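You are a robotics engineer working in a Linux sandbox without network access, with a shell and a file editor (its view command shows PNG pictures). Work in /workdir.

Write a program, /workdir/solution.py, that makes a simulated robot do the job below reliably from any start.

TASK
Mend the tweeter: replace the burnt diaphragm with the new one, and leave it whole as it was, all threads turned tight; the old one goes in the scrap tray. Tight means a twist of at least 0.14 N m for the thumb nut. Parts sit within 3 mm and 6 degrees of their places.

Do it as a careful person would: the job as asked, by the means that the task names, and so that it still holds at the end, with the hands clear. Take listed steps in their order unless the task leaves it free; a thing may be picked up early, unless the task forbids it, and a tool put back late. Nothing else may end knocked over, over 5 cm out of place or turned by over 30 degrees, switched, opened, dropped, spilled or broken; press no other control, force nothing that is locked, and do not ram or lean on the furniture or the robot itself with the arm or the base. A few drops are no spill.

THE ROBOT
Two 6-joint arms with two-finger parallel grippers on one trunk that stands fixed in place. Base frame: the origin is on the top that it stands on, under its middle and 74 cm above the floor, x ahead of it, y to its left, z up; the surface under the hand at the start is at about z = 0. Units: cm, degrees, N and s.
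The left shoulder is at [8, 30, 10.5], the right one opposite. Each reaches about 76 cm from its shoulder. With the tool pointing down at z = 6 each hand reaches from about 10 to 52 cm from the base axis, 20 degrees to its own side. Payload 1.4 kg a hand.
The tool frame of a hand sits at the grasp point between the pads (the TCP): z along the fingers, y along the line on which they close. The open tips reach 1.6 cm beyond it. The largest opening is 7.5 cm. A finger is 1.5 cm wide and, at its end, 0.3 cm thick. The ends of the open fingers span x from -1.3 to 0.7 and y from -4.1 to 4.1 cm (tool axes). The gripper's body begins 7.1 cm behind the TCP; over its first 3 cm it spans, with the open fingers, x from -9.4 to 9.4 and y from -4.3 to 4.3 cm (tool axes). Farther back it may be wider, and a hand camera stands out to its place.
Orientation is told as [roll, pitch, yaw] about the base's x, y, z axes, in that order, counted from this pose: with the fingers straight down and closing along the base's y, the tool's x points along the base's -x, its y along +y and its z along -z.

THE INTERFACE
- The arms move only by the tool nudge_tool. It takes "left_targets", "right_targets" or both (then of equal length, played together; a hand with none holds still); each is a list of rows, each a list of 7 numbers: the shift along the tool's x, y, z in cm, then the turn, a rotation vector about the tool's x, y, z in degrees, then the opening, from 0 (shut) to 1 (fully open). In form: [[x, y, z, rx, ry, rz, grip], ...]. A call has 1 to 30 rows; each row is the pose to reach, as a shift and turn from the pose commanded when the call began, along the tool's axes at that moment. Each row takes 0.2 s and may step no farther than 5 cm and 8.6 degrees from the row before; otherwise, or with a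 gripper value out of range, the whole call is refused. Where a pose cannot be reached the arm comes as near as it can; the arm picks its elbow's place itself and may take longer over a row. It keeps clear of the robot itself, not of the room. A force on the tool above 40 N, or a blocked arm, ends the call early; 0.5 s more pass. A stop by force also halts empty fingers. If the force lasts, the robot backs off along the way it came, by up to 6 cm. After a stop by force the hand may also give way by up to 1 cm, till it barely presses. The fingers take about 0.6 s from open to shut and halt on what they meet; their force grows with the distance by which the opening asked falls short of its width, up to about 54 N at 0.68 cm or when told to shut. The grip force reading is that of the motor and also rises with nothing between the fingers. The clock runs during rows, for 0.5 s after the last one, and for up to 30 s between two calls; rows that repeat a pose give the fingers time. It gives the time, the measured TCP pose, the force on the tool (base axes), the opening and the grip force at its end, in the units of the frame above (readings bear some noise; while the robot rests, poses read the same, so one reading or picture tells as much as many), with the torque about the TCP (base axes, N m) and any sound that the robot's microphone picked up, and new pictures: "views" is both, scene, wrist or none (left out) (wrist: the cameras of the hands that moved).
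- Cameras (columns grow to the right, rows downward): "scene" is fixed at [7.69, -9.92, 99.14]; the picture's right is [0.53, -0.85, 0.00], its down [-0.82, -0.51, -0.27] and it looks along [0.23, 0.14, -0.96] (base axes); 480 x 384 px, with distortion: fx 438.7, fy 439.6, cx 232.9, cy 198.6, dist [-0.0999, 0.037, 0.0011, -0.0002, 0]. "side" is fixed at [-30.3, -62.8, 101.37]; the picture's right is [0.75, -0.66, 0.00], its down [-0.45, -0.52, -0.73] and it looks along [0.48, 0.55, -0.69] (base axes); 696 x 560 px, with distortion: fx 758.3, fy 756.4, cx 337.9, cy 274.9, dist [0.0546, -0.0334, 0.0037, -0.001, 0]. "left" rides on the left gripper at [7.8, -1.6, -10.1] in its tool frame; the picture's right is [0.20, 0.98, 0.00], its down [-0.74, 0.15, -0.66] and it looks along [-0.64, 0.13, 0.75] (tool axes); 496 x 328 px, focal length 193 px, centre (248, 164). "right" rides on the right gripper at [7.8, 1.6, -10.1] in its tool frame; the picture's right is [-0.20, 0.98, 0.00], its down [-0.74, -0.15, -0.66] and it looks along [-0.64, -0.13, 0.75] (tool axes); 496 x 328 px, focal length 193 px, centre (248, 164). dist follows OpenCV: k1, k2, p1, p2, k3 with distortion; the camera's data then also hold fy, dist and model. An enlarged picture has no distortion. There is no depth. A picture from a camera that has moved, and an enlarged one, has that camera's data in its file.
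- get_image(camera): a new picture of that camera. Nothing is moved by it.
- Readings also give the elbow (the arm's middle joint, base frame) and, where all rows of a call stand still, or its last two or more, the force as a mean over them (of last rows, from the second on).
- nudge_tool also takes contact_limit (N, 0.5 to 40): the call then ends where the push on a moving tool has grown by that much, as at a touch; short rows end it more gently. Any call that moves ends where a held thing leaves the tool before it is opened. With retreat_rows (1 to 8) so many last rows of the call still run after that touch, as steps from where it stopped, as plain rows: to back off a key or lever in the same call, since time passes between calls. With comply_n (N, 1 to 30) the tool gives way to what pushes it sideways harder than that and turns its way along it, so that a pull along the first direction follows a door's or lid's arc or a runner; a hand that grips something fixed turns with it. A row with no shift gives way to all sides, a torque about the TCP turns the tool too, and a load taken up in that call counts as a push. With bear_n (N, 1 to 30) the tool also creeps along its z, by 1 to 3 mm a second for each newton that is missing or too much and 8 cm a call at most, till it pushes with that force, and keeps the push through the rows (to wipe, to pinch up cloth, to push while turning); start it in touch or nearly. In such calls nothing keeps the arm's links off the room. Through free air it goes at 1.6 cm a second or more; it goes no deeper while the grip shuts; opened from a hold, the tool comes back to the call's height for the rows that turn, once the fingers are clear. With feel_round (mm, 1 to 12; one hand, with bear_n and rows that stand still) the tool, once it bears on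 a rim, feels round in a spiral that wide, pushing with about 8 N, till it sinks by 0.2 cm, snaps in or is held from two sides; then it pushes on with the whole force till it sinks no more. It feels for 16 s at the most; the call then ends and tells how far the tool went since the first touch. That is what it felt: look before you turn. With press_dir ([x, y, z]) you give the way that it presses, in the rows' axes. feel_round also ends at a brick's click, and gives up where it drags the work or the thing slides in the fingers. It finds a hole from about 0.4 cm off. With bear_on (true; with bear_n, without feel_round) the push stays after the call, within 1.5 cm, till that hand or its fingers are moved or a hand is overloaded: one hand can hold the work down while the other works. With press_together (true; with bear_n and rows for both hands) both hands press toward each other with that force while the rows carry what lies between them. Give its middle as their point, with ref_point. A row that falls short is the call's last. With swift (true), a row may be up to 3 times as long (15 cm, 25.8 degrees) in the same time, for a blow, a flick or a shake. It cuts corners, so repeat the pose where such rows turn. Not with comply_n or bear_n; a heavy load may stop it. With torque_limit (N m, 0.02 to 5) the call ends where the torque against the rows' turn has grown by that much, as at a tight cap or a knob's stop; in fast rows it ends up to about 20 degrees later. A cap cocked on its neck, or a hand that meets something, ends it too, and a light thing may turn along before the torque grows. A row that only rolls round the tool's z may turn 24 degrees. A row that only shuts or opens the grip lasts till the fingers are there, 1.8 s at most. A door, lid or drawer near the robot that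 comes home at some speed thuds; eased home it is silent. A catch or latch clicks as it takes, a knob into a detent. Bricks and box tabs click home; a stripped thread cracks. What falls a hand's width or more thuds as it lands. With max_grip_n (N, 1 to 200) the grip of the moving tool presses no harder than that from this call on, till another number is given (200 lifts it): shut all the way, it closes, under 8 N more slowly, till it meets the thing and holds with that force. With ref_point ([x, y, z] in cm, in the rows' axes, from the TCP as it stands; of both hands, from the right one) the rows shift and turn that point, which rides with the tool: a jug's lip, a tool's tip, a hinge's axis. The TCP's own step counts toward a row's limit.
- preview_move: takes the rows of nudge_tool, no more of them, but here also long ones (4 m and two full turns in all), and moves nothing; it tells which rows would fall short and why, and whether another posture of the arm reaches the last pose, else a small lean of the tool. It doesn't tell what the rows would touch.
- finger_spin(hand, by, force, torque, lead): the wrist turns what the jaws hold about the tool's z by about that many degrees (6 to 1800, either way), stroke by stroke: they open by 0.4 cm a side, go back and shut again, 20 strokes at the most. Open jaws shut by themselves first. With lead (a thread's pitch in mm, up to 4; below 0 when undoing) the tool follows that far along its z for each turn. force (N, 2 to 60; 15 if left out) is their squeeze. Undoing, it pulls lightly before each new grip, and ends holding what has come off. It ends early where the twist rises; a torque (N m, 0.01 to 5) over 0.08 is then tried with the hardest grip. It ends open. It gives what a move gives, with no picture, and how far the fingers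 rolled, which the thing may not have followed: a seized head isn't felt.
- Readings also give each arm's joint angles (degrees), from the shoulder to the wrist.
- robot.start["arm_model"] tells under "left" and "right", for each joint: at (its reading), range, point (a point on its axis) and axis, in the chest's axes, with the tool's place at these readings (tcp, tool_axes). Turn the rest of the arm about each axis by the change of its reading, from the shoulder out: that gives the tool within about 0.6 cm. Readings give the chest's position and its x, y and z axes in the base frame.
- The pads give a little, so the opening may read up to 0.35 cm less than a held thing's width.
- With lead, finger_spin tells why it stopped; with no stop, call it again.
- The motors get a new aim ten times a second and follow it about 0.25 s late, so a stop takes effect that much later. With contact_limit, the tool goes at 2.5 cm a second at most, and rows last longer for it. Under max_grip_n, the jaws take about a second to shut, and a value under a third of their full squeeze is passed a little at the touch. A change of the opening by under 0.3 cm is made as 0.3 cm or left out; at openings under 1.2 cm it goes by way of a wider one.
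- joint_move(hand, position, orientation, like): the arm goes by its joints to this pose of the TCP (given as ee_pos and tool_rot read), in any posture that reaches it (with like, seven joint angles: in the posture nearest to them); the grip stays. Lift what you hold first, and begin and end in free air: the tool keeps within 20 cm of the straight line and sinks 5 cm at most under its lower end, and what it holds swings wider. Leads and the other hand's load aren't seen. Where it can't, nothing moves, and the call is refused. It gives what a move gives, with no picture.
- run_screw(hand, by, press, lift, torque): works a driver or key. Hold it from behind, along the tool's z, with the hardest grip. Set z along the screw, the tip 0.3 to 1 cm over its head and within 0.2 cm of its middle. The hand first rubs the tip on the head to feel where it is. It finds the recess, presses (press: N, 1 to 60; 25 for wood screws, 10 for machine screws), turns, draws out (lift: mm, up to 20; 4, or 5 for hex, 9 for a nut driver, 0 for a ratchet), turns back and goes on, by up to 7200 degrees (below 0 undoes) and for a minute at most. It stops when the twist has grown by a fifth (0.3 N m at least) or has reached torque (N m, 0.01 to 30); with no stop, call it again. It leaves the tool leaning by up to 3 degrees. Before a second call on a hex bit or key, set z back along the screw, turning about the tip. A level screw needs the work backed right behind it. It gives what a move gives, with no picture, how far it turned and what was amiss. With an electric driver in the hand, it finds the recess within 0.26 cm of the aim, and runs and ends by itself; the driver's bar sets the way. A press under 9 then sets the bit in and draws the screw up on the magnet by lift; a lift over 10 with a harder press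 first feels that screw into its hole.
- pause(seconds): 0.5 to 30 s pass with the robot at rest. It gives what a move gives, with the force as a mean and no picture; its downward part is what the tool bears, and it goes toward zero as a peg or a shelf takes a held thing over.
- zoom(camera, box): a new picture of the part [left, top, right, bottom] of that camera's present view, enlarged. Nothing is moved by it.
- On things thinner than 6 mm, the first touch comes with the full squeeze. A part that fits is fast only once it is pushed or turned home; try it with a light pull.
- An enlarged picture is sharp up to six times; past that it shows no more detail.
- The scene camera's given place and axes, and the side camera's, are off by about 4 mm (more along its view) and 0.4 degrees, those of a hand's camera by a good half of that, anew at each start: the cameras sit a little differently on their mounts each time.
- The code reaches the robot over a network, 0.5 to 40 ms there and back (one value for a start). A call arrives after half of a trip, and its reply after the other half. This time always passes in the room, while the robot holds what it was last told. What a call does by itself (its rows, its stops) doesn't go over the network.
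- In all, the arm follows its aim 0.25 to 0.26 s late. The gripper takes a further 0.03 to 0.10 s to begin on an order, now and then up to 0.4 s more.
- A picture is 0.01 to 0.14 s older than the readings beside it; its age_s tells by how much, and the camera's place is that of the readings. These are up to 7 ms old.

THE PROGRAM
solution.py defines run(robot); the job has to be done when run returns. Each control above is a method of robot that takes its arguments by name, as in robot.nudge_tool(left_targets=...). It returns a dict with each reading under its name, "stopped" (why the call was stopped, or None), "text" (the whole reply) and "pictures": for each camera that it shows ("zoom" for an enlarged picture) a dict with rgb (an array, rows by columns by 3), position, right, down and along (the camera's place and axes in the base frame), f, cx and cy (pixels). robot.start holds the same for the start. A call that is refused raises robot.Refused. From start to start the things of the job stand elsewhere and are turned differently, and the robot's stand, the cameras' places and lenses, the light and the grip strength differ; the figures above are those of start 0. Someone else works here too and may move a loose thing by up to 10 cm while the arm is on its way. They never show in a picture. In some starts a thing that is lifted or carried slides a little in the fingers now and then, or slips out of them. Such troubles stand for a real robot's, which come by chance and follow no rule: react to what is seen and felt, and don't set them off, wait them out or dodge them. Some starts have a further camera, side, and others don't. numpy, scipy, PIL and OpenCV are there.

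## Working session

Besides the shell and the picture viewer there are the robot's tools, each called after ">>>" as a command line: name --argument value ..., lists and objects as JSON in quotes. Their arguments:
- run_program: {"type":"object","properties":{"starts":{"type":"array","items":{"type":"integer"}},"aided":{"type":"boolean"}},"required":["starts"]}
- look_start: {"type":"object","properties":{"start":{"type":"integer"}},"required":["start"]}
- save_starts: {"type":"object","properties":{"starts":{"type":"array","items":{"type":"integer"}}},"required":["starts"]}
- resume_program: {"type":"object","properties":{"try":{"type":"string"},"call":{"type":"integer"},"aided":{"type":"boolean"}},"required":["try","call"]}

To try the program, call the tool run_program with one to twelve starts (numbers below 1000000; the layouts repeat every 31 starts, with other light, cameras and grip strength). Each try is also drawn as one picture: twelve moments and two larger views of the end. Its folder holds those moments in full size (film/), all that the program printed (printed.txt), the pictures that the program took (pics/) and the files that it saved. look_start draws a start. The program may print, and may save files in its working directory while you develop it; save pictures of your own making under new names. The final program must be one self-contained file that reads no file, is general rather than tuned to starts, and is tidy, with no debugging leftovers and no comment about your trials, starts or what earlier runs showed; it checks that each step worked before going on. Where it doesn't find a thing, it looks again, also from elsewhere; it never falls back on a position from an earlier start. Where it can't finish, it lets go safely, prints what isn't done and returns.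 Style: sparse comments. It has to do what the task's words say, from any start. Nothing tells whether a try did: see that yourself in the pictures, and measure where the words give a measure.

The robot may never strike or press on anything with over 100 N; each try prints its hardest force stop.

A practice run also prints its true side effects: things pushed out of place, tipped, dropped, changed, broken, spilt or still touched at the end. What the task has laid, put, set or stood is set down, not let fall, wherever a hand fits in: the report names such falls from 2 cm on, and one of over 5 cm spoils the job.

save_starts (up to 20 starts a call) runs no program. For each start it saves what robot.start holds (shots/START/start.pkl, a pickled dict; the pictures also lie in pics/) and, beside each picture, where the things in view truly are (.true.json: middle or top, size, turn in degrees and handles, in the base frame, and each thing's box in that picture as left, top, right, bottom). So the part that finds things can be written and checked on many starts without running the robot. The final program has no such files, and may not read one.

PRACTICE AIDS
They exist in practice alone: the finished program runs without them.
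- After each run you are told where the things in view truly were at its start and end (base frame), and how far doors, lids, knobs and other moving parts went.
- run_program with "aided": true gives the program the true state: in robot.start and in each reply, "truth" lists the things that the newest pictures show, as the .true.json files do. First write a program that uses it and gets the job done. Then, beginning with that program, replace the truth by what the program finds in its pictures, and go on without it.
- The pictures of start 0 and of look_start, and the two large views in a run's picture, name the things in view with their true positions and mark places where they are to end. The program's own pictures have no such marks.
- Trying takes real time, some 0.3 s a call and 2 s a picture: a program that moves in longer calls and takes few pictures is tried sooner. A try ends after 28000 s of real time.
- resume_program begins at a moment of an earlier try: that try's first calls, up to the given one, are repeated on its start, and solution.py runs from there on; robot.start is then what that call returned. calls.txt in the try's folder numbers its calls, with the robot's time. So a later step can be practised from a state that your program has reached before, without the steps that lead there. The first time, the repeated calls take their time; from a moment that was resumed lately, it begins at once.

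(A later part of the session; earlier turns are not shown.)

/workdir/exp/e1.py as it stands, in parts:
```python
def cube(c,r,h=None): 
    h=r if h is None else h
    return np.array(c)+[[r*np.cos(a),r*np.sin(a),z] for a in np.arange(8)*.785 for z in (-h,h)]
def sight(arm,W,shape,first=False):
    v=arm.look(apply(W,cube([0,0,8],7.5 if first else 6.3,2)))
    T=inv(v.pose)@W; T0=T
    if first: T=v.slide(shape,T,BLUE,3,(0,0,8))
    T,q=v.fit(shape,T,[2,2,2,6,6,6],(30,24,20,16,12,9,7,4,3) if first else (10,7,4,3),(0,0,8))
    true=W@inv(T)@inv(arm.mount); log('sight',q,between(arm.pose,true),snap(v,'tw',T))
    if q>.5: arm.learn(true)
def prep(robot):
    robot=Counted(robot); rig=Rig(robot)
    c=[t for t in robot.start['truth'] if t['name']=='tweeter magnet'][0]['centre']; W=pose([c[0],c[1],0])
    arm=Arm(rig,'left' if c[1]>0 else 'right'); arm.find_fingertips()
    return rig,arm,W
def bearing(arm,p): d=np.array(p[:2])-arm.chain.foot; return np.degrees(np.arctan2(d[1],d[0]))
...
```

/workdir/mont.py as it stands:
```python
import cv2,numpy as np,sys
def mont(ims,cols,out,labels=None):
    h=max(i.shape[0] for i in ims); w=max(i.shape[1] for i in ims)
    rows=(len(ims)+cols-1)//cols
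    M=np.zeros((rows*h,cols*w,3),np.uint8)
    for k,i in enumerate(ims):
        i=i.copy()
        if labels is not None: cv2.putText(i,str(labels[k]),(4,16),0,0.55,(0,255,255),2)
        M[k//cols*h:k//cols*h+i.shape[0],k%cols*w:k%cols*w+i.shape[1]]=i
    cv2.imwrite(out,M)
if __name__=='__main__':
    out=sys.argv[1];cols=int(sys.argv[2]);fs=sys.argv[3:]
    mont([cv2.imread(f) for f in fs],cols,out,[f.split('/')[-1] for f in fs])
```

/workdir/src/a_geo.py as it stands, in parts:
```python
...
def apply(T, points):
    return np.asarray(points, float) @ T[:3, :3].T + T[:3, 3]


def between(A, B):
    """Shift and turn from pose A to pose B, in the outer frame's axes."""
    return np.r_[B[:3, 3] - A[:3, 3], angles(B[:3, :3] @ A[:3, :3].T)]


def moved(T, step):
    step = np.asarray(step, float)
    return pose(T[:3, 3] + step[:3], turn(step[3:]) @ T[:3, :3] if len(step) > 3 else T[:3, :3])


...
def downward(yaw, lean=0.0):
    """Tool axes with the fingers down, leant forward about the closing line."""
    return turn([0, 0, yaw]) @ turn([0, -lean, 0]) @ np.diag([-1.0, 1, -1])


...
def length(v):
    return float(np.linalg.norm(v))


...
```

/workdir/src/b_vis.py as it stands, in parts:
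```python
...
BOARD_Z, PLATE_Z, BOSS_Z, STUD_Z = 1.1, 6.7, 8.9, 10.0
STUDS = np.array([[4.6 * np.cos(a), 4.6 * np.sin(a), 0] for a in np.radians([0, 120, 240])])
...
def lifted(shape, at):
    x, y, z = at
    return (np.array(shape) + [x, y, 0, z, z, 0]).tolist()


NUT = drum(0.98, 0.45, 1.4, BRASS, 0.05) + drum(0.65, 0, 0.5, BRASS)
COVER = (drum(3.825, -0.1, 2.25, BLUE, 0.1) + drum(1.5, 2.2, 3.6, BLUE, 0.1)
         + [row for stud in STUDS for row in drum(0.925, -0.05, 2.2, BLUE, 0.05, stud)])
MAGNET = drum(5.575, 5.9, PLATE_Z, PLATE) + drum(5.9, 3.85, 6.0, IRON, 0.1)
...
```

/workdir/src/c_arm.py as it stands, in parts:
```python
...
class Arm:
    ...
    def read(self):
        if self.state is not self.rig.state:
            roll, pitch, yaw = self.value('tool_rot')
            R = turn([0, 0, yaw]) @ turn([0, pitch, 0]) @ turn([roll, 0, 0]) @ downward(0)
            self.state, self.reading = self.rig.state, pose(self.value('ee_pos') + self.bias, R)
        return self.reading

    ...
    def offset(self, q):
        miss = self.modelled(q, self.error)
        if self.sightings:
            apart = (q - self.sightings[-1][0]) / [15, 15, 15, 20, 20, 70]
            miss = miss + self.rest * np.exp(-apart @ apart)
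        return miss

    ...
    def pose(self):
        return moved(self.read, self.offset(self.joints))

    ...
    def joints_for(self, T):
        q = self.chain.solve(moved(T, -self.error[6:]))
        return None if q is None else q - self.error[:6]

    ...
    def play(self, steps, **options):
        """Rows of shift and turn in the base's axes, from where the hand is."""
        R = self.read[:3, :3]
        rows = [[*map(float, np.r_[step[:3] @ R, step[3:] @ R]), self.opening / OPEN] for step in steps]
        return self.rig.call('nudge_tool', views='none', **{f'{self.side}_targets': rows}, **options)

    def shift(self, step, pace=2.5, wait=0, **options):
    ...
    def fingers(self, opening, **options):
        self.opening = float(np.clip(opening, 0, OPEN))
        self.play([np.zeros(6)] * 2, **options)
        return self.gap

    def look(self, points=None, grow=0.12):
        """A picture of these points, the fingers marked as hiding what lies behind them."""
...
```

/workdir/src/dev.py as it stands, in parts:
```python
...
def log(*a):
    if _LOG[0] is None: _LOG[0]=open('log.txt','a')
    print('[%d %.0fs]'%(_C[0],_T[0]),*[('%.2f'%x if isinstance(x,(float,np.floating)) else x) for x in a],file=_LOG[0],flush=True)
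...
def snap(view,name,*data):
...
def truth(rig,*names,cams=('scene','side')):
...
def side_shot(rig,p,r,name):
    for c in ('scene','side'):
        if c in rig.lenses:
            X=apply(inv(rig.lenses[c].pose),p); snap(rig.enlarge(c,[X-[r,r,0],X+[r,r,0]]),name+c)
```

```bash
cd /workdir && cat src/a_geo.py src/dev.py src/b_vis.py
```

```text
"""Replace the burnt diaphragm of a horn tweeter. Units: cm, degrees, N."""
import cv2
import numpy as np


class Trouble(Exception):
    """A step that cannot be completed."""


# ---------------------------------------------------------------- poses

def turn(vec):
    return cv2.Rodrigues(np.radians(np.asarray(vec, float)))[0]


def angles(R):
    axis = np.array([R[2, 1] - R[1, 2], R[0, 2] - R[2, 0], R[1, 0] - R[0, 1]]) / 2
    sin, cos = np.linalg.norm(axis), (np.trace(R) - 1) / 2
    if sin < 1e-6 and cos < 0:
        return np.degrees(cv2.Rodrigues(R)[0].ravel())
    return np.degrees(axis * np.arctan2(sin, cos) / max(sin, 1e-12))


def pose(p=(0, 0, 0), R=None):
    T = np.eye(4)
    T[:3, 3] = p
    if R is not None:
        T[:3, :3] = R
    return T


def inv(T):
    return pose(-T[:3, :3].T @ T[:3, 3], T[:3, :3].T)


def apply(T, points):
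    return np.asarray(points, float) @ T[:3, :3].T + T[:3, 3]


def between(A, B):
    """Shift and turn from pose A to pose B, in the outer frame's axes."""
    return np.r_[B[:3, 3] - A[:3, 3], angles(B[:3, :3] @ A[:3, :3].T)]


def moved(T, step):
    step = np.asarray(step, float)
    return pose(T[:3, 3] + step[:3], turn(step[3:]) @ T[:3, :3] if len(step) > 3 else T[:3, :3])


def upright(p, yaw=0.0):
    return pose(p, turn([0, 0, yaw]))


def downward(yaw, lean=0.0):
    """Tool axes with the fingers down, leant forward about the closing line."""
    return turn([0, 0, yaw]) @ turn([0, -lean, 0]) @ np.diag([-1.0, 1, -1])


def yaw_of(T):
    return np.degrees(np.arctan2(-T[0, 1], T[1, 1]))


def tilt_of(T):
    return np.degrees(np.arccos(np.clip(T[2, 2], -1, 1)))


def wrap(angle, period=360.0):
    return (angle + period / 2) % period - period / 2


def length(v):
    return float(np.linalg.norm(v))


class Chain:
    """The joints of one arm."""

    USED = [0, 1, 3, 4, 5, 6]

    def __init__(self, start, side):
        model = start['arm_model'][side]
        chest = pose(start['chest position'], np.array(start['chest axes']).T)
        self.home = np.array(model['at'])[self.USED]
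        self.limits = np.array(model['range'])[self.USED]
        self.points = apply(chest, model['point'])[self.USED]
        axes = np.array(model['axis'])[self.USED] @ chest[:3, :3].T
        self.axes = axes / np.linalg.norm(axes, axis=1, keepdims=True)
        self.tool = chest @ pose(model['tcp'], turn(angles(np.array(model['tool_axes']).T)))
        self.foot = self.points[0, :2]

    def forward(self, q):
        """Tool pose, and its change for each degree of each joint."""
        T, axes, points = np.eye(4), [], []
        for axis, point, angle in zip(self.axes, self.points, q - self.home):
            axes.append(T[:3, :3] @ axis)
            points.append(apply(T, point))
            R = turn(axis * angle)
            T = T @ pose(point - R @ point, R)
        T = T @ self.tool
        axes = np.array(axes)
        return T, np.c_[np.radians(np.cross(axes, T[:3, 3] - np.array(points))), axes].T

    def solve(self, T):
        q = self.home.copy()
        dx, dy = T[:2, 3] - self.foot
        bearing = np.degrees(np.arctan2(dy, dx))
        q[0] = bearing * np.sign(self.axes[0, 2])
        q[5] = wrap(yaw_of(T) - bearing) * np.sign(self.axes[5, 2])
        for _ in range(25):
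            now, J = self.forward(q)
            miss = between(now, T)
            if length(miss) < 0.01:
                return q
            step = np.linalg.solve(J.T @ J + 1e-4 * np.eye(6), J.T @ miss)
            q = q + step * min(1, 20 / np.abs(step).max())
        return None

    def slack(self, q):
        """Degrees left to the nearest joint stop or to a stretched elbow."""
        if q is None:
            return -99.0
        return min((q - self.limits[:, 0]).min(), (self.limits[:, 1] - q).min(), (q[2] - 25) / 2)
import pickle, time, os
np.set_printoptions(precision=2, suppress=True, linewidth=220)
_LOG=[None]; _N=[0]; _T=[0.0]; _C=[0]
def log(*a):
    if _LOG[0] is None: _LOG[0]=open('log.txt','a')
    print('[%d %.0fs]'%(_C[0],_T[0]),*[('%.2f'%x if isinstance(x,(float,np.floating)) else x) for x in a],file=_LOG[0],flush=True)
def dev_call(rig,name,args):
    o=rig.state; _T[0]=o['time']
    sd=args.get('hand') or ('left' if 'left_targets' in args else 'right')
    known=('time','left_ee','left_tool','left_force','left_ft','left_finger','left_grip','left_joint a','left_elbow','right_ee','right_tool','right_force','right_ft','right_finger','right_grip','right_joint a','right_elbow','chest','left joints allow','right joints allow')
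    extra=[l for l in o['text'].split('\n') if not l.startswith(known)]
    a={k:v for k,v in args.items() if k not in ('views','hand') and 'targets' not in k}
    r=args.get(sd+'_targets')
    log('    .',name[:6],sd[0],'' if r is None else '%d>%s'%(len(r),np.array(r[-1])),a or '','p',np.array(o[sd+'_ee_pos']),np.array(o[sd+'_tool_rot']),'F',o[sd+'_force'],'Tz',o[sd+'_ft_torque'][2],'gap',o[sd+'_finger_gap'],o[sd+'_gripper_force'],'q',o[sd+'_joint angles'][4],o[sd+'_joint angles'][6],o['stopped'] or '',' | '.join(extra))
def snap(view,name,*data):
    im=view.rgb[:,:,::-1].copy(); im[(cv2.morphologyEx(view.hidden,cv2.MORPH_GRADIENT,np.ones((2,2)))>0)]=(255,0,255)
    L=getattr(view,'last',None)
    if L:
        for p,g in zip(L['uv'],L['good']): cv2.circle(im,tuple(int(x) for x in np.clip(p,-1e4,1e4)*16),14,(0,255,0) if g else (0,0,255),-1,cv2.LINE_AA,4)
    _N[0]+=1; fn='s%03d_%s'%(_N[0],name); cv2.imwrite(fn+'.jpg',im)
    if data:
        d=dict(view.__dict__); d.pop('image'); pickle.dump((d,data),open(fn+'.pkl','wb'))
    return fn
class Counted:
    def __init__(s,r): s._r=r; s.start=r.start; s.Refused=r.Refused
    def __getattr__(s,n):
        f=getattr(s._r,n)
        def g(**k):
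            _C[0]+=1; return f(**k)
        return g
def truth(rig,*names,cams=('scene','side')):
    out=[]
    for c in cams:
        if c not in rig.lenses: continue
        for t in rig.robot.get_image(camera=c).get('truth',[]):
            if 'centre' in t and any(n in t['name'] for n in names):
                x=(t['name'],t['centre'],t['yaw'],t['tilt'])
                if x not in out: out.append(x)
    log('TRUTH',out); return out
def side_shot(rig,p,r,name):
    for c in ('scene','side'):
        if c in rig.lenses:
            X=apply(inv(rig.lenses[c].pose),p); snap(rig.enlarge(c,[X-[r,r,0],X+[r,r,0]]),name+c)


# ---------------------------------------------------------------- shapes
# A shape is a list of upright cylinders: x, y, radius, bottom, top, material.

BLUE, BRASS, RED, PLATE, IRON, STEEL, COPPER, SOOT = range(8)
BOARD_Z, PLATE_Z, BOSS_Z, STUD_Z = 1.1, 6.7, 8.9, 10.0
STUDS = np.array([[4.6 * np.cos(a), 4.6 * np.sin(a), 0] for a in np.radians([0, 120, 240])])


def drum(radius, bottom, top, material, bevel=0.0, at=(0, 0, 0)):
    x, y, z = at
    rows = [[x, y, radius, z + bottom + bevel, z + top - bevel, material]]
    if bevel:
        rows.append([x, y, radius - bevel, z + bottom, z + top, material])
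    return rows


def lifted(shape, at):
    x, y, z = at
    return (np.array(shape) + [x, y, 0, z, z, 0]).tolist()


NUT = drum(0.98, 0.45, 1.4, BRASS, 0.05) + drum(0.65, 0, 0.5, BRASS)
COVER = (drum(3.825, -0.1, 2.25, BLUE, 0.1) + drum(1.5, 2.2, 3.6, BLUE, 0.1)
         + [row for stud in STUDS for row in drum(0.925, -0.05, 2.2, BLUE, 0.05, stud)])
MAGNET = drum(5.575, 5.9, PLATE_Z, PLATE) + drum(5.9, 3.85, 6.0, IRON, 0.1)
FINGER_EDGES = [((0.57, 0.67, -0.6), (0.57, 0.33, 1.3), 14), ((0.55, 0.25, 1.6), (0.46, 0.02, 1.6), 4),
                ((0.46, 0, 1.5), (-0.51, 0, 1.5), 8), ((-0.51, 0, 1.5), (-2.74, 0, -1), 10)]
FINGER_SLICES = [(1.6, -0.5, 0.57, 0.3), (-0.7, -2.5, 0.6, 0.7), (-5.6, -7.0, 1.3, 2.8)]
TIP = 1.6


# ---------------------------------------------------------------- vision

def tint(image, material):
    """How much each colour looks like that material's."""
    a, b = {BLUE: (2, 0), BRASS: (1, 2), RED: (0, 1)}[material]
    return (image[..., a] - image[..., b]) / (image[..., a] + image[..., b] + 20)


def sample(image, uv, mode=cv2.INTER_LINEAR):
    uv = uv.astype(np.float32)
    return cv2.remap(image, uv[..., 0], uv[..., 1], mode, borderMode=cv2.BORDER_REPLICATE)


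def cast(shape, origin, rays):
    """Depth and material (-1 for none) of what each ray meets first."""
    ox, oy = origin[0] - shape[:, 0], origin[1] - shape[:, 1]
    a = (rays[:, :2] ** 2).sum(1, keepdims=True) + 1e-12
    b = rays[:, :1] * ox + rays[:, 1:2] * oy
    disc = b * b - a * (ox * ox + oy * oy - shape[:, 2] ** 2)
    root = np.sqrt(np.maximum(disc, 0))
    dz = np.where(np.abs(rays[:, 2:]) < 1e-9, 1e-9, rays[:, 2:])
    low, high = (shape[:, 3] - origin[2]) / dz, (shape[:, 4] - origin[2]) / dz
    enter = np.maximum((-b - root) / a, np.minimum(low, high))
    leave = np.minimum((-b + root) / a, np.maximum(low, high))
    depth = np.where((disc > 0) & (enter < leave) & (enter > 0), enter, np.inf)
    first, depth = depth.argmin(1), depth.min(1)
    return depth, np.where(np.isfinite(depth), shape[first, 5], -1).astype(int)


class View:
    """One picture. Poses of shapes are given in the camera's frame."""

    def __init__(self, picture):
        self.rgb = picture['rgb']
        self.size = np.array(self.rgb.shape[1::-1])
        self.f = np.array([picture['f'], picture.get('fy', picture['f'])])
        self.centre = np.array([picture['cx'], picture['cy']]) - 0.5
        self.dist = picture.get('dist')
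        axes = np.array([picture['right'], picture['down'], picture['along']], float).T
        u, _, vt = np.linalg.svd(axes)
        self.pose = pose(picture['position'], u @ vt)
        self.image = cv2.GaussianBlur(self.rgb.astype(np.float32), (0, 0), 0.9)
        self.hidden = np.zeros(self.rgb.shape[:2], np.uint8)

    def pixels(self, points):
        xy = points[..., :2] / np.maximum(points[..., 2:], 0.5)
        if self.dist is not None:
            k1, k2, p1, p2, k3 = self.dist
            x, y = xy[..., 0], xy[..., 1]
            r2 = np.minimum(x * x + y * y, 2.0)
            gain = 1 + r2 * (k1 + r2 * (k2 + r2 * k3))
            xy = np.stack([x * gain + 2 * p1 * x * y + p2 * (r2 + 2 * x * x),
                           y * gain + 2 * p2 * x * y + p1 * (r2 + 2 * y * y)], -1)
        return xy * self.f + self.centre

    def rays(self, uv):
        return np.c_[(uv - self.centre) / self.f, np.ones(len(uv))]

    def shows(self, uv, border=3):
        inside = ((uv >= border) & (uv < self.size - 1 - border)).all(-1)
        col, row = np.moveaxis(np.clip(uv, 0, self.size - 1).astype(int), -1, 0)
        return inside & (self.hidden[row, col] == 0)

    def hide(self, points, grow):
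        patch = np.zeros_like(self.hidden)
        hull = cv2.convexHull(np.int32(np.clip(self.pixels(points), -20000, 20000)))
        cv2.fillConvexPoly(patch, hull, 1)
        cv2.polylines(patch, [hull], True, 1, max(1, int(2 * grow * self.f[0] / 13)))
        self.hidden |= patch

    def hide_shape(self, shape, T, grow=0.15):
        a = np.linspace(0, 2 * np.pi, 25)
        for x, y, r, bottom, top, _ in shape:
            ring = np.c_[x + r * np.cos(a), y + r * np.sin(a)]
            self.hide(apply(T, np.r_[np.c_[ring, 0 * a + bottom], np.c_[ring, 0 * a + top]]), grow)

    def outline(self, shape, T, spacing=5):
        """Points of the shape where the material changes as seen from here."""
        eye = inv(T)[:3, 3]
        points, tangents, materials = [], [], []
        for x, y, r, bottom, top, material in shape:
            far = length(eye - [x, y, top])
            density = self.f[0] / far / spacing
            a = np.linspace(0, 2 * np.pi, int(np.clip(2 * np.pi * r * density, 8, 200)), endpoint=False)
            for z in (bottom, top):
                points.append(np.c_[x + r * np.cos(a), y + r * np.sin(a), 0 * a + z])
                tangents.append(np.c_[-np.sin(a), np.cos(a), 0 * a])
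            aside = np.hypot(eye[0] - x, eye[1] - y)
            n = int((top - bottom) * density * aside / far) if aside > 1.05 * r else 0
            for sign in (-1, 1) if n else ():
                a = np.arctan2(eye[1] - y, eye[0] - x) + sign * np.arccos(r / aside)
                z = bottom + (np.arange(n) + 0.5) / n * (top - bottom)
                points.append(np.c_[0 * z + x + r * np.cos(a), 0 * z + y + r * np.sin(a), z])
                tangents.append(np.tile([0, 0, 1.0], (n, 1)))
            materials += [int(material)] * (sum(map(len, points)) - len(materials))
        P, along, own = np.vstack(points), np.vstack(tangents), np.array(materials)
        X = apply(T, P)
        keep = self.shows(self.pixels(X)) & (X[:, 2] > 1)
        P, along, own, X = P[keep], along[keep], own[keep], X[keep]
        uv = self.pixels(X)
        along = self.pixels(apply(T, P + 0.001 * along)) - uv
        N = along[:, ::-1] * [1, -1] / (np.linalg.norm(along, axis=1, keepdims=True) + 1e-12)
        (da, ma), (db, mb), (_, ma2), (_, mb2) = [
            cast(shape, eye, self.rays(uv + d * N) @ T[:3, :3]) for d in (0.1, -0.1, 2.5, -2.5)]
        flip = (ma == own) & (mb != own)
        N[flip] *= -1
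        inner, outer = np.where(flip, ma, mb), np.where(flip, mb, ma)
        near, behind = np.where(flip, da, db), np.where(flip, db, da)
        keep = ((inner == own) & (outer != own) & (ma == ma2) & (mb == mb2)
                & (np.abs(near - X[:, 2]) < 0.8) & (behind > X[:, 2] - 0.05))
        return P[keep], uv[keep], N[keep], own[keep], outer[keep]

    def edges(self, uv, N, own, outer, reach):
        """Offset along each normal to the likeliest edge, and whether there is one."""
        steps = np.arange(-reach - 3, reach + 4.0)
        line = uv[:, None] + steps[:, None] * N[:, None]
        across = (N[:, ::-1] * [1, -1])[:, None]
        profile = sum(sample(self.image, line + k * across) for k in (-1.5, 0, 1.5)) / 3
        a, b = (profile[:, :-6] + profile[:, 1:-5]) / 2, (profile[:, 5:-1] + profile[:, 6:]) / 2
        score = 0.2 * np.linalg.norm(np.log((a + 20) / (b + 20)), axis=2)
        for material in (RED, BRASS, BLUE):
            drop = tint(a, material) - tint(b, material)
            score = np.where((own == material)[:, None], drop, np.where((outer == material)[:, None], -drop, score))
        score = (np.minimum(score, 0.25) + 0.05 * score) * self.shows(line[:, 3:-3], 2)
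        rows = np.arange(len(uv))
        best = (score * (1 - 0.3 * (steps[3:-3] / reach) ** 2)).argmax(1)
        change = a[rows, best] - b[rows, best]
        slope = np.maximum(((profile[:, :-1] - profile[:, 1:]) * change[:, None]).sum(2), 0)
        window = best[:, None] + np.arange(6)
        weight = slope[rows[:, None], window] ** 2 + 1e-9
        return (weight * (steps[window] + 0.5)).sum(1) / weight.sum(1), score[rows, best] > 0.05

    def fit(self, shape, T, spread, reaches, pivot=(0, 0, 0), prior=None):
        """Pose at which the shape's outline lies on the picture's edges, and the share that does.

        spread: how far it may be from the prior, along and about the shape's axes.
        """
        shape = np.array(shape) - [pivot[0], pivot[1], 0, pivot[2], pivot[2], 0]
        prior = (T if prior is None else prior) @ pose(pivot)
        T = T @ pose(pivot)
        stiffness = 3 / np.asarray(spread, float) ** 2
        share = 0.0
        for reach in reaches:
            P, uv, N, own, outer = self.outline(shape, T)
            if len(P) < 12:
                return T @ inv(pose(pivot)), 0.0
            offset, found = self.edges(uv, N, own, outer, reach)
            coloured = (own <= RED) | ((outer >= 0) & (outer <= RED))
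            trust = found * np.where(coloured, 1, 0.2 if reach > 5 else 0.6)
            goal = uv + offset[:, None] * N
            for k in range(4):
                X = apply(T, P)
                miss = ((goal - self.pixels(X)) * N).sum(1)
                g = (np.c_[N, -(N * X[:, :2]).sum(1) / X[:, 2]] * self.f[0] / X[:, 2:]) @ T[:3, :3]
                J = np.c_[g, np.radians(np.cross(P, g))]
                weight = trust / (max(0.7, reach / 3 * 0.8 ** k) ** 2 + miss ** 2)
                back = between(np.eye(4), inv(T) @ prior)
                step = np.linalg.solve(J.T @ (weight[:, None] * J) + np.diag(stiffness),
                                       J.T @ (weight * miss) + stiffness * back)
                T = T @ pose(step[:3], turn(step[3:]))
            share = (found & (np.abs(miss) < 1.8)).mean()
            self.last=dict(uv=self.pixels(apply(T,P)),good=found & (np.abs(miss) < 1.8))  #DEV
        return T @ inv(pose(pivot)), share

    def colour_map(self, material):
        level, gain = {BLUE: (-0.025, 12), BRASS: (0.3, 10), RED: (0.28, 10)}[material]
        return np.clip((tint(self.image, material) - level) * gain, -1, 1) * (self.hidden == 0)

    def slide(self, shape, T, material, reach, pivot=(0, 0, 0), cell=4):
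        """The pose shifted across the view to where the shape covers most of its colour."""
        depth = apply(T, pivot)[2]
        n = int(min(reach * self.f[0] / depth, 300) / cell)
        cols, rows = self.size // cell
        y, x = np.mgrid[-n:rows + n, -n:cols + n]
        rays = self.rays(np.c_[x.ravel(), y.ravel()] * cell + (cell - 1) / 2) @ T[:3, :3]
        stencil = cast(np.array(shape), inv(T)[:3, 3], rays)[1].reshape(x.shape) == material
        colour = cv2.resize(np.float32(self.colour_map(material)), (cols, rows), interpolation=cv2.INTER_AREA)
        score = cv2.matchTemplate(np.float32(stencil), colour, cv2.TM_CCORR)
        row, col = np.unravel_index(score.argmax(), score.shape)
        return moved(T, np.array([n - col, n - row, 0]) * cell * depth / self.f[0])
```

```bash
cd /workdir && cat src/c_arm.py exp/e1.py
```

```text
# ---------------------------------------------------------------- arms

MOUNTS = {'left': pose([7.83, -1.62, -10.07], turn([-34.345, -27.975, 74.704])),
          'right': pose([7.82, 1.62, -10.07], turn([-29.494, -36.257, 96.824]))}
OPEN = 7.5


class Rig:
    """The robot with its latest readings."""

    def __init__(self, robot):
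        self.robot = robot
        self.state = robot.start
        self.lenses = {name: View(picture) for name, picture in robot.start['pictures'].items()}

    def call(self, name, **args):
        self.state = getattr(self.robot, name)(**args)
        dev_call(self, name, args)  #DEV
        return self.state

    def picture(self, camera):
        return View(self.robot.get_image(camera=camera)['pictures'][camera])

    def enlarge(self, camera, points):
        """An enlarged picture that holds these points of the camera's frame."""
        lens = self.lenses[camera]
        uv = np.clip(lens.pixels(np.asarray(points, float)), 0, lens.size)
        size = lens.size * np.clip(((uv.max(0) - uv.min(0)) / lens.size).max(), 1 / 6, 0.98)
        corner = np.clip((uv.max(0) + uv.min(0) - size) / 2, 0, lens.size - size)
        box = [int(k) for k in (*corner, *(corner + size))]
        return View(self.robot.zoom(camera=camera, box=box)['pictures']['zoom'])


class Arm:
    """One arm. Its poses are true ones: the readings, corrected by what its camera has seen."""

    def __init__(self, rig, side):
        self.rig, self.side = rig, side
        self.chain = Chain(rig.robot.start, side)
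        self.mount = MOUNTS[side]
        self.state, self.reading = None, None
        self.bias = (rig.lenses[side].pose @ inv(self.mount))[:3, 3] - self.value('ee_pos')
        self.opening = OPEN
        self.sightings = []
        self.error = np.zeros(9)
        self.rest = np.zeros(6)
        self.calibrated = False

    def value(self, name):
        return np.array(self.rig.state[f'{self.side}_{name}'], float)

    @property
    def gap(self):
        return float(self.value('finger_gap'))

    @property
    def joints(self):
        return self.value('joint angles')[Chain.USED]

    @property
    def read(self):
        if self.state is not self.rig.state:
            roll, pitch, yaw = self.value('tool_rot')
            R = turn([0, 0, yaw]) @ turn([0, pitch, 0]) @ turn([roll, 0, 0]) @ downward(0)
            self.state, self.reading = self.rig.state, pose(self.value('ee_pos') + self.bias, R)
        return self.reading

    def modelled(self, q, error):
        """True minus read pose, from the joints' zero errors and a shift of the arm's foot."""
        miss = between(self.chain.forward(q)[0], self.chain.forward(q + error[:6])[0])
        return miss + np.r_[error[6:], 0, 0, 0]

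    def offset(self, q):
        miss = self.modelled(q, self.error)
        if self.sightings:
            apart = (q - self.sightings[-1][0]) / [15, 15, 15, 20, 20, 70]
            miss = miss + self.rest * np.exp(-apart @ apart)
        return miss

    @property
    def pose(self):
        return moved(self.read, self.offset(self.joints))

    @property
    def eye(self):
        return self.pose @ self.mount

    def learn(self, true):
        """Take in a true pose that was seen at the present readings."""
        q, miss = self.joints, between(self.read, true)
        self.sightings = [s for s in self.sightings if np.abs(s[0] - q).max() > 4] + [(q, miss)]
        weight = 1 / np.array([0.1, 0.1, 0.1, 0.35, 0.35, 0.3])
        for _ in range(2):
            rows = [np.diag(1 / np.array([1.5, 1.2, 1.2, 2.5, 2.5, 3, 0.6, 0.6, 0.4]))]
            sides = [-rows[0] @ self.error]
            for at, seen in self.sightings:
                J = self.chain.forward(at + self.error[:6])[1]
                rows.append(weight[:, None] * np.c_[J, np.eye(6)[:, :3]])
                sides.append(weight * (seen - self.modelled(at, self.error)))
            self.error = self.error + np.linalg.lstsq(np.vstack(rows), np.concatenate(sides), rcond=None)[0]
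        self.rest = miss - self.modelled(q, self.error)

    def joints_for(self, T):
        q = self.chain.solve(moved(T, -self.error[6:]))
        return None if q is None else q - self.error[:6]

    def slack(self, T):
        return self.chain.slack(self.joints_for(T))

    def play(self, steps, **options):
        """Rows of shift and turn in the base's axes, from where the hand is."""
        R = self.read[:3, :3]
        rows = [[*map(float, np.r_[step[:3] @ R, step[3:] @ R]), self.opening / OPEN] for step in steps]
        return self.rig.call('nudge_tool', views='none', **{f'{self.side}_targets': rows}, **options)

    def shift(self, step, pace=2.5, wait=0, **options):
        step = np.r_[step, np.zeros(6 - len(step))]
        rows = int(max(length(step[:3]) / pace, length(step[3:]) / 8)) + 1
        parts = (rows + wait - 1) // 30 + 1
        for _ in range(parts):
            n = -(-rows // parts)
            self.play([step / parts * min(k / n, 1) for k in range(1, n + 1 + wait)][:30], **options)
            if self.rig.state['stopped']:
                break
        return self.rig.state['stopped']

    def settle(self, goal, within=0.06, turned=0.4, tries=6, pace=2.5):
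        """Straight to a pose, corrected until the hand rests there."""
        for _ in range(tries):
            miss = between(self.pose, goal)
            if length(miss[:3]) < within and length(miss[3:]) < turned:
                return True
            if self.shift(miss, pace):
                return False
        return length(between(self.pose, goal)[:3]) < 3 * within

    def fingers(self, opening, **options):
        self.opening = float(np.clip(opening, 0, OPEN))
        self.play([np.zeros(6)] * 2, **options)
        return self.gap

    def look(self, points=None, grow=0.12):
        """A picture of these points, the fingers marked as hiding what lies behind them."""
        view = (self.rig.picture(self.side) if points is None
                else self.rig.enlarge(self.side, apply(inv(self.eye), points)))
        self.state, self.reading = self.rig.state, view.pose @ inv(MOUNTS[self.side])
        for sign in (-1, 1):
            slices = [[(x, sign * (self.gap / 2 + y), z) for x in (far, near) for y in (0, thick)]
                      for z, far, near, thick in FINGER_SLICES]
            for a, b in zip(slices, slices[1:]):
                view.hide(apply(inv(self.mount), a + b), grow)
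        view.pose = self.eye
        return view

    def find_fingertips(self):
        """Correct the camera's place on the hand by the outlines of the open fingers."""
        to_camera = inv(MOUNTS[self.side])
        points = np.vstack([np.linspace(a, b, n + 2)[1:-1] for a, b, n in FINGER_EDGES]) + [0, self.gap / 2, 0]
        along = np.vstack([np.tile(np.subtract(b, a), (n, 1)) for a, b, n in FINGER_EDGES])
        fingers, shifts = [], []
        for sign in (-1, 1):
            X = apply(to_camera, points * [1, sign, 1])
            view = self.rig.enlarge(self.side, np.r_[X + 0.6, X - 0.6])
            uv = view.pixels(X)
            N = view.pixels(X + 0.001 * (along * [1, sign, 1]) @ to_camera[:3, :3].T) - uv
            N = sign * N[:, ::-1] * [-1, 1] / np.linalg.norm(N, axis=1, keepdims=True)
            bright = np.log(view.image.max(2) + 10)
            slope = np.dstack([cv2.Sobel(bright, cv2.CV_32F, 1, 0), cv2.Sobel(bright, cv2.CV_32F, 0, 1)]) / 8
            grid = np.mgrid[-70:71:2, -70:71:2].reshape(2, -1).T
            rise = (sample(cv2.GaussianBlur(slope, (0, 0), 2), uv[:, None] + grid) * N[:, None]).sum(2)
            score = np.clip(rise, -0.03, 0.03).sum(0)
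            shifts.append((score.max(), grid[score.argmax()] * X[:, 2].mean() / view.f[0]))
            fingers.append((view, X, N, slope))
        shift = np.r_[max(shifts, key=lambda s: s[0])[1], 0]
        for reach in (20, 14, 9, 5, 3, 3):
            steps = np.arange(-reach, reach + 0.1, 0.25)
            rows, misses, found = [], [], []
            for view, X, N, slope in fingers:
                X = X + shift
                rise = (sample(slope, view.pixels(X)[:, None] + steps[:, None] * N[:, None]) * N[:, None]).sum(2)
                rows.append(np.c_[N, -(N * X[:, :2]).sum(1) / X[:, 2]] * view.f[0] / X[:, 2:])
                misses.append(steps[rise.argmax(1)])
                found.append(rise.max(1) > 0.015)
            J, miss, found = np.vstack(rows), np.concatenate(misses), np.concatenate(found)
            step = np.zeros(3)
            for _ in range(5):
                weight = found / (max(0.7, reach / 4) ** 2 + (miss - J @ step) ** 2)
                step = np.linalg.solve(J.T @ (weight[:, None] * J) + np.eye(3), J.T @ (weight * miss))
            shift += step
        share = (found & (np.abs(miss) < 1.5)).reshape(2, -1).mean(1).min()
        log('tips', self.side, shift, share)  #DEV
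        if share > 0.6 and length(shift) < 1.3:
            self.mount = inv(moved(to_camera, shift))
            self.calibrated = True
        return self.calibrated
def cube(c,r,h=None): 
    h=r if h is None else h
    return np.array(c)+[[r*np.cos(a),r*np.sin(a),z] for a in np.arange(8)*.785 for z in (-h,h)]
def sight(arm,W,shape,first=False):
    v=arm.look(apply(W,cube([0,0,8],7.5 if first else 6.3,2)))
    T=inv(v.pose)@W; T0=T
    if first: T=v.slide(shape,T,BLUE,3,(0,0,8))
    T,q=v.fit(shape,T,[2,2,2,6,6,6],(30,24,20,16,12,9,7,4,3) if first else (10,7,4,3),(0,0,8))
    true=W@inv(T)@inv(arm.mount); log('sight',q,between(arm.pose,true),snap(v,'tw',T))
    if q>.5: arm.learn(true)
def prep(robot):
    robot=Counted(robot); rig=Rig(robot)
    c=[t for t in robot.start['truth'] if t['name']=='tweeter magnet'][0]['centre']; W=pose([c[0],c[1],0])
    arm=Arm(rig,'left' if c[1]>0 else 'right'); arm.find_fingertips()
    return rig,arm,W
def bearing(arm,p): d=np.array(p[:2])-arm.chain.foot; return np.degrees(np.arctan2(d[1],d[0]))
def run(robot):
    rig,arm,W=prep(robot)
    shape=MAGNET+lifted(COVER,(0,0,PLATE_Z))+[r for s in STUDS for r in lifted(NUT,s+[0,0,BOSS_Z])]
    b=bearing(arm,W[:3,3])
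    arm.settle(pose([38,arm.pose[1,3]*.8,17],downward(b/3,12)),.5,2)
    arm.settle(pose(W[:3,3]+[0,0,16],downward(b,15)),.2,1); sight(arm,W,shape,True)
    s=apply(W,STUDS[1 if arm.side=='left' else 2]); b=bearing(arm,s)
    arm.fingers(3.2)
    G=pose(s+[0,0,13],downward(b+40)); arm.settle(G); sight(arm,W,shape); arm.settle(G); sight(arm,W,shape)
    G=pose(s+[0,0,10.9],downward(b+40)); arm.settle(G,pace=1); sight(arm,W,shape); arm.settle(G)
    log('at',between(G,arm.pose)); side_shot(rig,s+[0,0,10],3,'at')
    truth(rig,'nut')
    for i in range(8):
        rig.call('finger_spin',hand=arm.side,by=-180,force=30,lead=-1.0)
        log('at',between(G,arm.pose)); truth(rig,'nut')
        snap(arm.look(cube(s+[0,0,10],2)),'spin')
        if i==0: log(rig.state['text'])
        if arm.gap<2.0: break
    side_shot(rig,s+[0,0,10],3,'end')
```

```bash
cd /workdir && cat runs/009_start0/log.txt | cut -c1-420 | tail -40; ls runs/009_start0; cat shots/0/pics/*scene.true.json | head -c 3500; python3 mont.py v/m.png 3 runs/009_start0/s00[4-9]*.jpg
```

```text
[24 18s] sight 0.96 [-0.03  0.01 -0.02 -0.18 -0.26 -0.25] s004_tw
[25 19s]     . nudge_ l 1>[-0.03 -0.05 -0.08 -0.26  0.13 -0.2   0.43]  p [28.93  6.24 10.99] [-1.1  0.4 -4. ] F [-1.6, 1.5, -0.5] Tz -0.02 gap 3.17 0.00 q 75.20 36.80  
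[26 20s]     . nudge_ l 1>[ 0.02  0.05 -0.05 -0.02 -0.11 -0.28  0.43]  p [28.92  6.3  11.03] [-1.1  0.4 -3.7] F [0.9, -0.7, 0.0] Tz 0.01 gap 3.17 0.10 q 75.20 37.10  
[26 20s] at [ 0.01  0.01 -0.01 -0.02  0.1   0.02]
[30 20s] TRUTH [('thumb nut', [28.9, -1.5, 9.6], -90.0, 0), ('thumb nut', [35.8, 2.5, 9.6], -90.0, 0), ('thumb nut', [28.9, 6.5, 9.6], -90.0, 0)]
[31 84s]     . finger l  {'by': -180, 'force': 30, 'lead': -1.0} p [28.26  7.01 11.57] [ 1.3  0.2 40.9] F [-1.5, 1.7, 2.2] Tz 0.00 gap 7.48 0.00 q 76.10 79.10  left_mean force: [-1.0, 1.57, 1.78] | right_mean force: [-0.37, -0.02, 0.15] | fingers rolled: -163.0 | strokes: 3
[31 84s] at [-0.74  0.7   0.51  2.21 -0.06 44.59]
[33 84s] TRUTH [('thumb nut', [28.9, -1.5, 9.6], -90.0, 0), ('thumb nut', [35.8, 2.5, 9.6], -90.0, 0), ('thumb nut', [28.9, 6.5, 9.6], 71.0, 0)]
[34 84s] time: 83.8
left_ee_pos: [28.26, 7.01, 11.57]
left_tool_rot: [1.3, 0.2, 40.9]
left_force: [-1.5, 1.7, 2.2]
left_mean force: [-1.0, 1.57, 1.78]
left_ft_torque: [-0.05, -0.03, 0.0]
left_finger_gap: 7.48
left_gripper_force: 0.0
left_joint angles: [38.2, 12.9, 0.0, 92.4, 76.1, 90.1, 79.1]
left_elbow: [12.21, 25.09, 36.21]
right_ee_pos: [39.93, -29.81, 13.0]
right_tool_rot: [0.2, -0.2, -0.2]
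right_force: [0.2, -0.5, 0.0]
right_mean force: [-0.37, -0.02, 0.15]
right_ft_torque: [0.04, 0.0, 0.0]
right_finger_gap: 7.5
right_gripper_force: 0.0
right_joint angles: [0.2, 24.9, 0.0, 72.9, 81.9, 89.8, 0.4]
right_elbow: [19.09, -29.99, 34.4]
chest position: [0.01, 0.0, 10.49]
chest axes: [[1.0, 0.0, 0.0], [0.0, 1.0, 0.0], [0.0, 0.0, 1.0]]
fingers rolled: -163.0
strokes: 3
[35 147s]     . finger l  {'by': -180, 'force': 30, 'lead': -1.0} p [28.84  6.28 11.9 ] [-1.  -0.7 75.4] F [1.2, -1.2, 1.5] Tz 0.02 gap 7.48 0.10 q 74.00 115.00  left_mean force: [1.52, -1.29, 0.53] | right_mean force: [0.03, -0.1, -0.12] | fingers rolled: -98.0 | strokes: 3
[35 147s] at [-0.2  -0.11  0.82  0.43 -2.24 79.1 ]
[37 147s] TRUTH [('thumb nut', [28.9, -1.5, 9.6], -90.0, 0), ('thumb nut', [35.8, 2.5, 9.6], -90.0, 0), ('thumb nut', [28.9, 6.5, 9.7], 168.0, 0)]
[39 223s]     . finger l  {'by': -180, 'force': 30, 'lead': -1.0} p [28.37  6.79 11.61] [ 1.1 -1.3 54.1] F [-0.4, 0.8, 1.9] Tz 0.00 gap 7.46 0.00 q 75.80 93.00  left_mean force: [-1.12, 0.75, 1.45] | right_mean force: [-0.07, -0.1, 0.18] | fingers rolled: -118.0 | strokes: 3
[39 223s] at [-0.65  0.45  0.54  2.58 -1.55 57.8 ]
[41 223s] TRUTH [('thumb nut', [28.9, -1.5, 9.6], -90.0, 0), ('thumb nut', [35.8, 2.5, 9.6], -90.0, 0), ('thumb nut', [28.9, 6.5, 9.7], -72.0, 0)]
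[43 265s]     . finger l  {'by': -180, 'force': 30, 'lead': -1.0} p [29.34  7.06 11.59] [ 0.3 -3.2 68.4] F [0.5, -0.2, 1.0] Tz 0.00 gap 1.76 25.70 q 75.90 107.10 the arm has no room for the strokes fingers rolled: -3.0 | strokes: 3 | stopped: the arm has no room for the strokes
[43 265s] at [ 0.31  0.69  0.52  2.99 -3.66 72.06]
[45 265s] TRUTH [('thumb nut', [28.9, -1.5, 9.6], -90.0, 0), ('thumb nut', [35.8, 2.5, 9.6], -90.0, 0), ('thumb nut', [28.9, 6.5, 9.7], -73.0, 0)]
calls.txt
film
film.png
log.txt
pics
printed.txt
s001_tw.jpg
s001_tw.pkl
s002_tw.jpg
s002_tw.pkl
s003_tw.jpg
s003_tw.pkl
s004_tw.jpg
s004_tw.pkl
s005_atscene.jpg
s006_atside.jpg
s007_spin.jpg
s008_spin.jpg
s009_spin.jpg
s010_spin.jpg
s011_endscene.jpg
s012_endside.jpg
solution.py
{"time_s": 0.0, "things": [{"name": "new diaphragm", "centre": [25.0, 18.8, 2.1], "size": [5.6, 5.6, 2.0], "yaw": -33.0, "tilt": 0, "foot_top_z": [1.1, 3.1], "box": [158, 172, 184, 197]}, {"name": "back cover", "centre": [32.0, 2.5, 8.5], "size": [9.7, 9.3, 3.6], "yaw": -90.0, "tilt": 0, "foot_top_z": [6.7, 10.3], "box": [221, 173, 264, 215]}, {"name": "thumb nut", "centre": [28.9, -1.5, 9.6], "size": [1.8, 1.8, 1.4], "yaw": -90.0, "tilt": 0, "foot_top_z": [8.9, 10.3], "box": [252, 203, 262, 213]}, {"name": "thumb nut", "centre": [35.8, 2.5, 9.6], "size": [1.8, 1.8, 1.4], "yaw": -90.0, "tilt": 0, "foot_top_z": [8.9, 10.3], "box": [253, 166, 262, 177]}, {"name": "thumb nut", "centre": [28.9, 6.5, 9.6], "size": [1.8, 1.8, 1.4], "yaw": -90.0, "tilt": 0, "foot_top_z": [8.9, 10.3], "box": [220, 183, 229, 193]}, {"name": "scrap tray", "top": [35.2, -19.0, 1.5], "size": [11.9, 9.9], "yaw": -93.0}, {"name": "scrap tray", "centre": [35.2, -19.0, 2.4], "size": [12.5, 10.5, 2.6], "yaw": -93.0, "tilt": 0, "foot_top_z": [1.1, 3.7], "box": [301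, 199, 371, 267]}, {"name": "tweeter magnet", "centre": [31.2, 2.5, 5.6], "size": [11.8, 11.8, 8.9], "yaw": -90.0, "tilt": 0, "foot_top_z": [1.1, 10.0], "box": [219, 169, 272, 223]}, {"name": "tweeter leaflet", "centre": [57.8, 5.0, 13.3], "size": [42.0, 19.3, 26.5], "yaw": -90.0, "tilt": 0, "foot_top_z": [0.0, 26.5], "box": [201, -5, 420, 182]}, {"name": "brown job board", "centre": [30.7, 2.5, 1.0], "size": [64.0, 28.0, 1.9], "yaw": -90.0, "tilt": 0, "foot_top_z": [0.0, 1.9], "box": [100, 92, 392, 330]}]}
```

View /workdir/v/m.png

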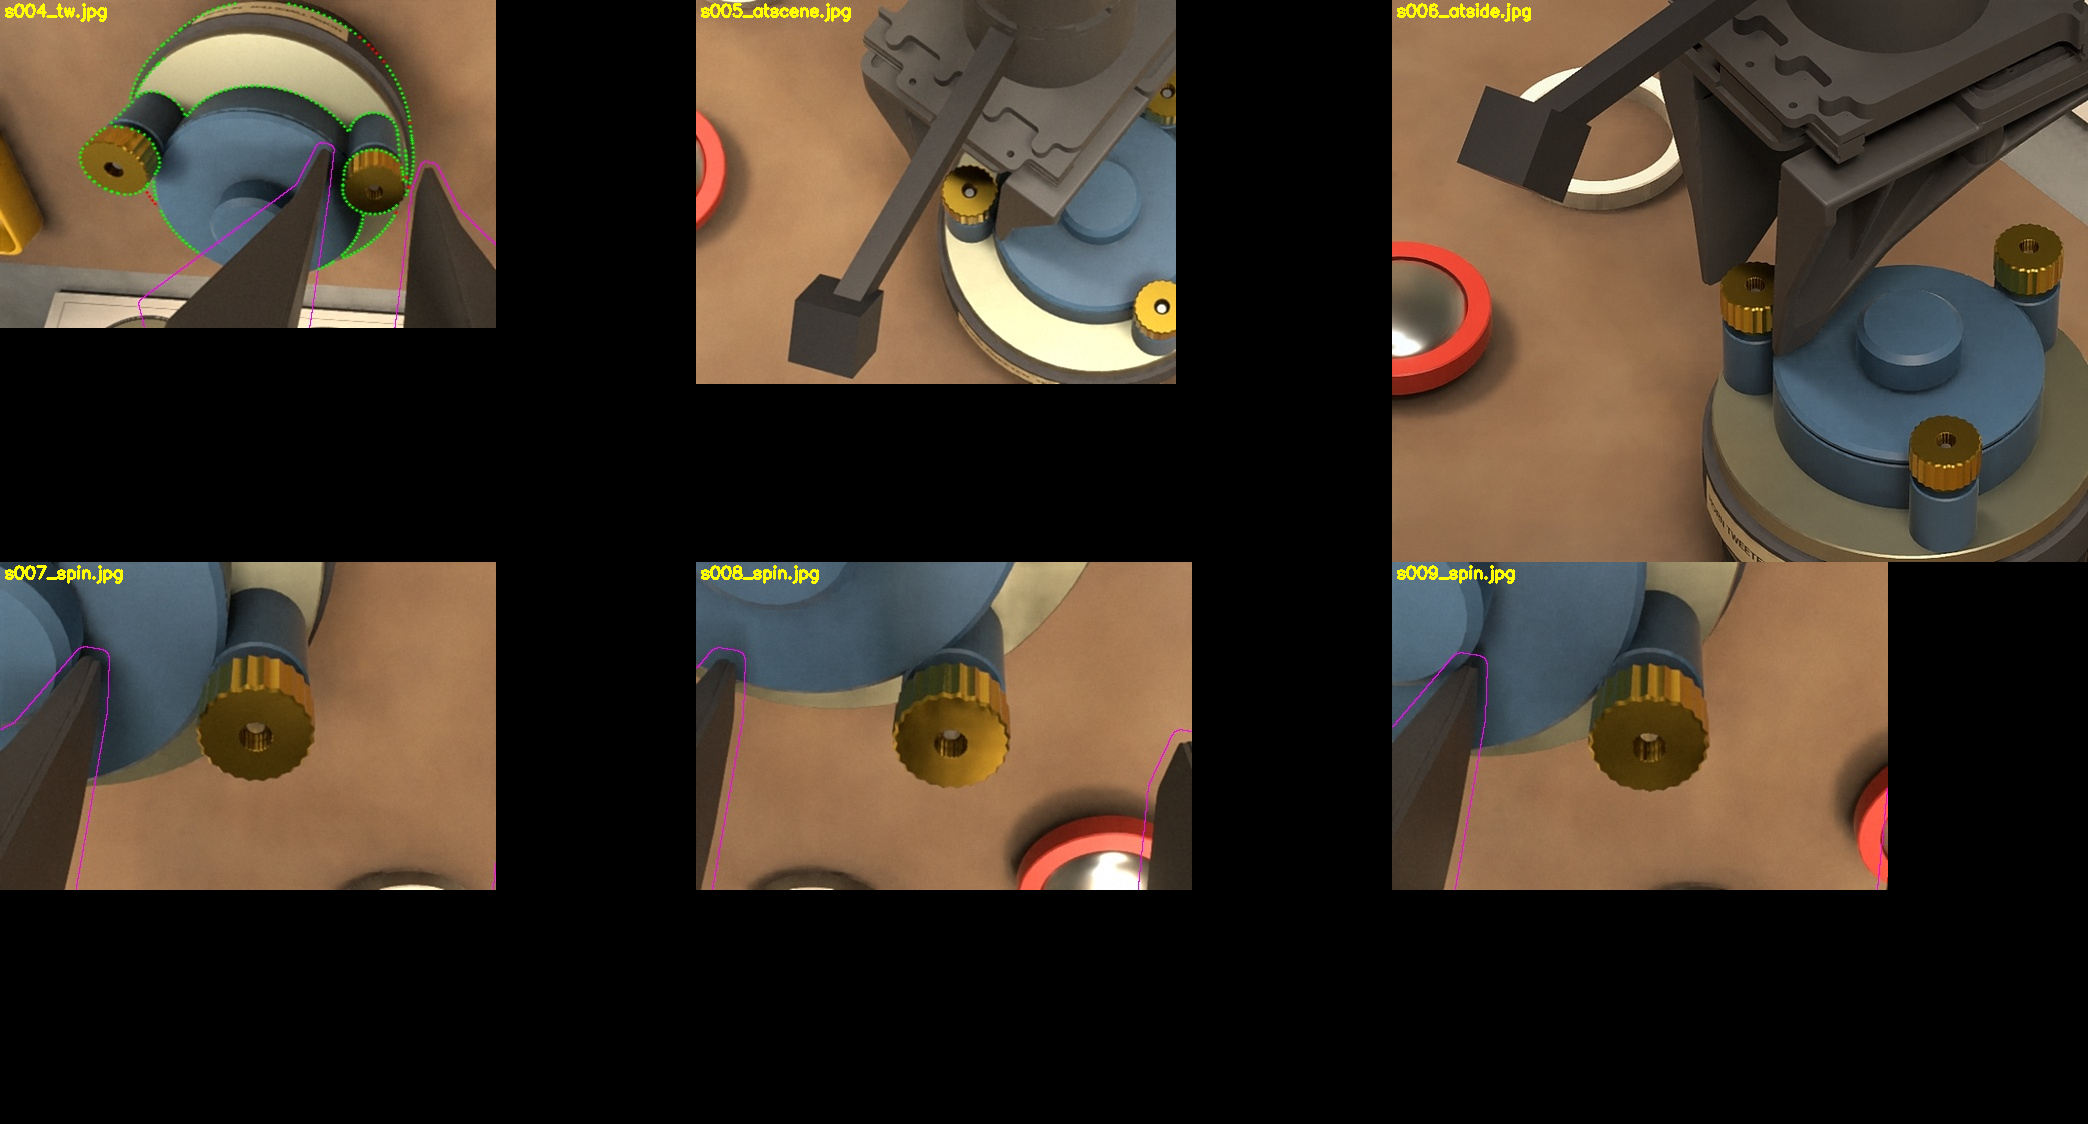

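```bash
cd /workdir
python3 - <<'E'
import re
s=open('src/c_arm.py').read()
s=s.replace('''    def settle(self, goal''','''    def reading_for(self, T):
        q = self.joints_for(T)
        return moved(T, -self.offset(self.joints if q is None else q))

    def follow(self, path, **options):
        """Along these poses, the first of which is taken to be the present one."""
        readings = [self.reading_for(T) for T in path]
        self.play([between(readings[0], T) for T in readings[1:]], **options)
        return self.rig.state['stopped']

    def settle(self, goal''')
open('src/c_arm.py','w').write(s)
E
sed -n '1,15p' exp/e1.py > exp/h.py
cat > exp/e2.py <<'E'
GRIP=np.array([-0.1,0,1.15])
def hold(p,yaw,lean=10):
    R=downward(yaw,lean); return pose(np.array(p)-R@GRIP,R)
def sweep(arm,p,y0,y1,rise=0,lean=10,parts=2,**o):
    for k in range(parts):
        n=int(abs(y1-y0)/parts/8)+1
        if arm.follow([hold(p+[0,0,rise*u],y0+(y1-y0)*u,lean) for u in np.linspace(k/parts,(k+1)/parts,n+1)],**o): return True
def run(robot):
    rig,arm,W=prep(robot)
    shape=MAGNET+lifted(COVER,(0,0,PLATE_Z))+[r for s in STUDS for r in lifted(NUT,s+[0,0,BOSS_Z])]
    b=bearing(arm,W[:3,3])
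    arm.settle(pose([38,arm.pose[1,3]*.8,17],downward(b/3,12)),.5,2)
    arm.settle(pose(W[:3,3]+[0,0,16],downward(b,15)),.2,1); sight(arm,W,shape,True)
    s=apply(W,STUDS[1 if arm.side=='left' else 2]); b=bearing(arm,s)
    arm.fingers(3.2)
    p=s+[0,0,12]
    arm.settle(hold(p,b)); sight(arm,W,shape)
    sweep(arm,p,b,b+90); sight(arm,W,shape); log('at',between(hold(p,b+90),arm.pose))
    sweep(arm,p,b+90,b-90); sight(arm,W,shape); log('at',between(hold(p,b-90),arm.pose))
    p=s+[0,0,9.85]
    for i in range(12):
        G=hold(p,b-90); arm.settle(G,pace=1); sight(arm,W,shape); arm.settle(G)
        arm.fingers(0,max_grip_n=30); log('grip',between(G,arm.pose))
        sweep(arm,p,b-90,b+90,0.05,parts=3); log('end',between(hold(p,b+90),arm.pose))
        arm.shift([0,0,0.3]); log('pull',between(hold(p,b+90),arm.pose))
        snap(arm.look(cube(s+[0,0,10],2)),'pull')
        t=truth(rig,'nut')
        arm.shift([0,0,-0.3])
        arm.fingers(3.2); log('open',between(hold(p,b+90),arm.pose))
        t=truth(rig,'nut')
        t=[x for x in t if length(np.array(x[1][:2])-s[:2])<.5]
        if t: p=s+[0,0,t[0][1][2]+.25]
        arm.settle(hold(p,b+90),.1,1)
        sweep(arm,p,b+90,b-90); log('back',between(hold(p,b-90),arm.pose))
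    side_shot(rig,s+[0,0,10],3,'end')
E
cat > mk.sh <<'E'
#!/bin/bash
cd /workdir; cat src/a_geo.py src/dev.py src/b_vis.py src/c_arm.py "$@" > solution.py; python3 -m py_compile solution.py
E
chmod +x mk.sh; cat exp/h.py | tail -3; ./mk.sh exp/h.py exp/e2.py
```

```text
    c=[t for t in robot.start['truth'] if t['name']=='tweeter magnet'][0]['centre']; W=pose([c[0],c[1],0])
    arm=Arm(rig,'left' if c[1]>0 else 'right'); arm.find_fingertips()
    return rig,arm,W
```

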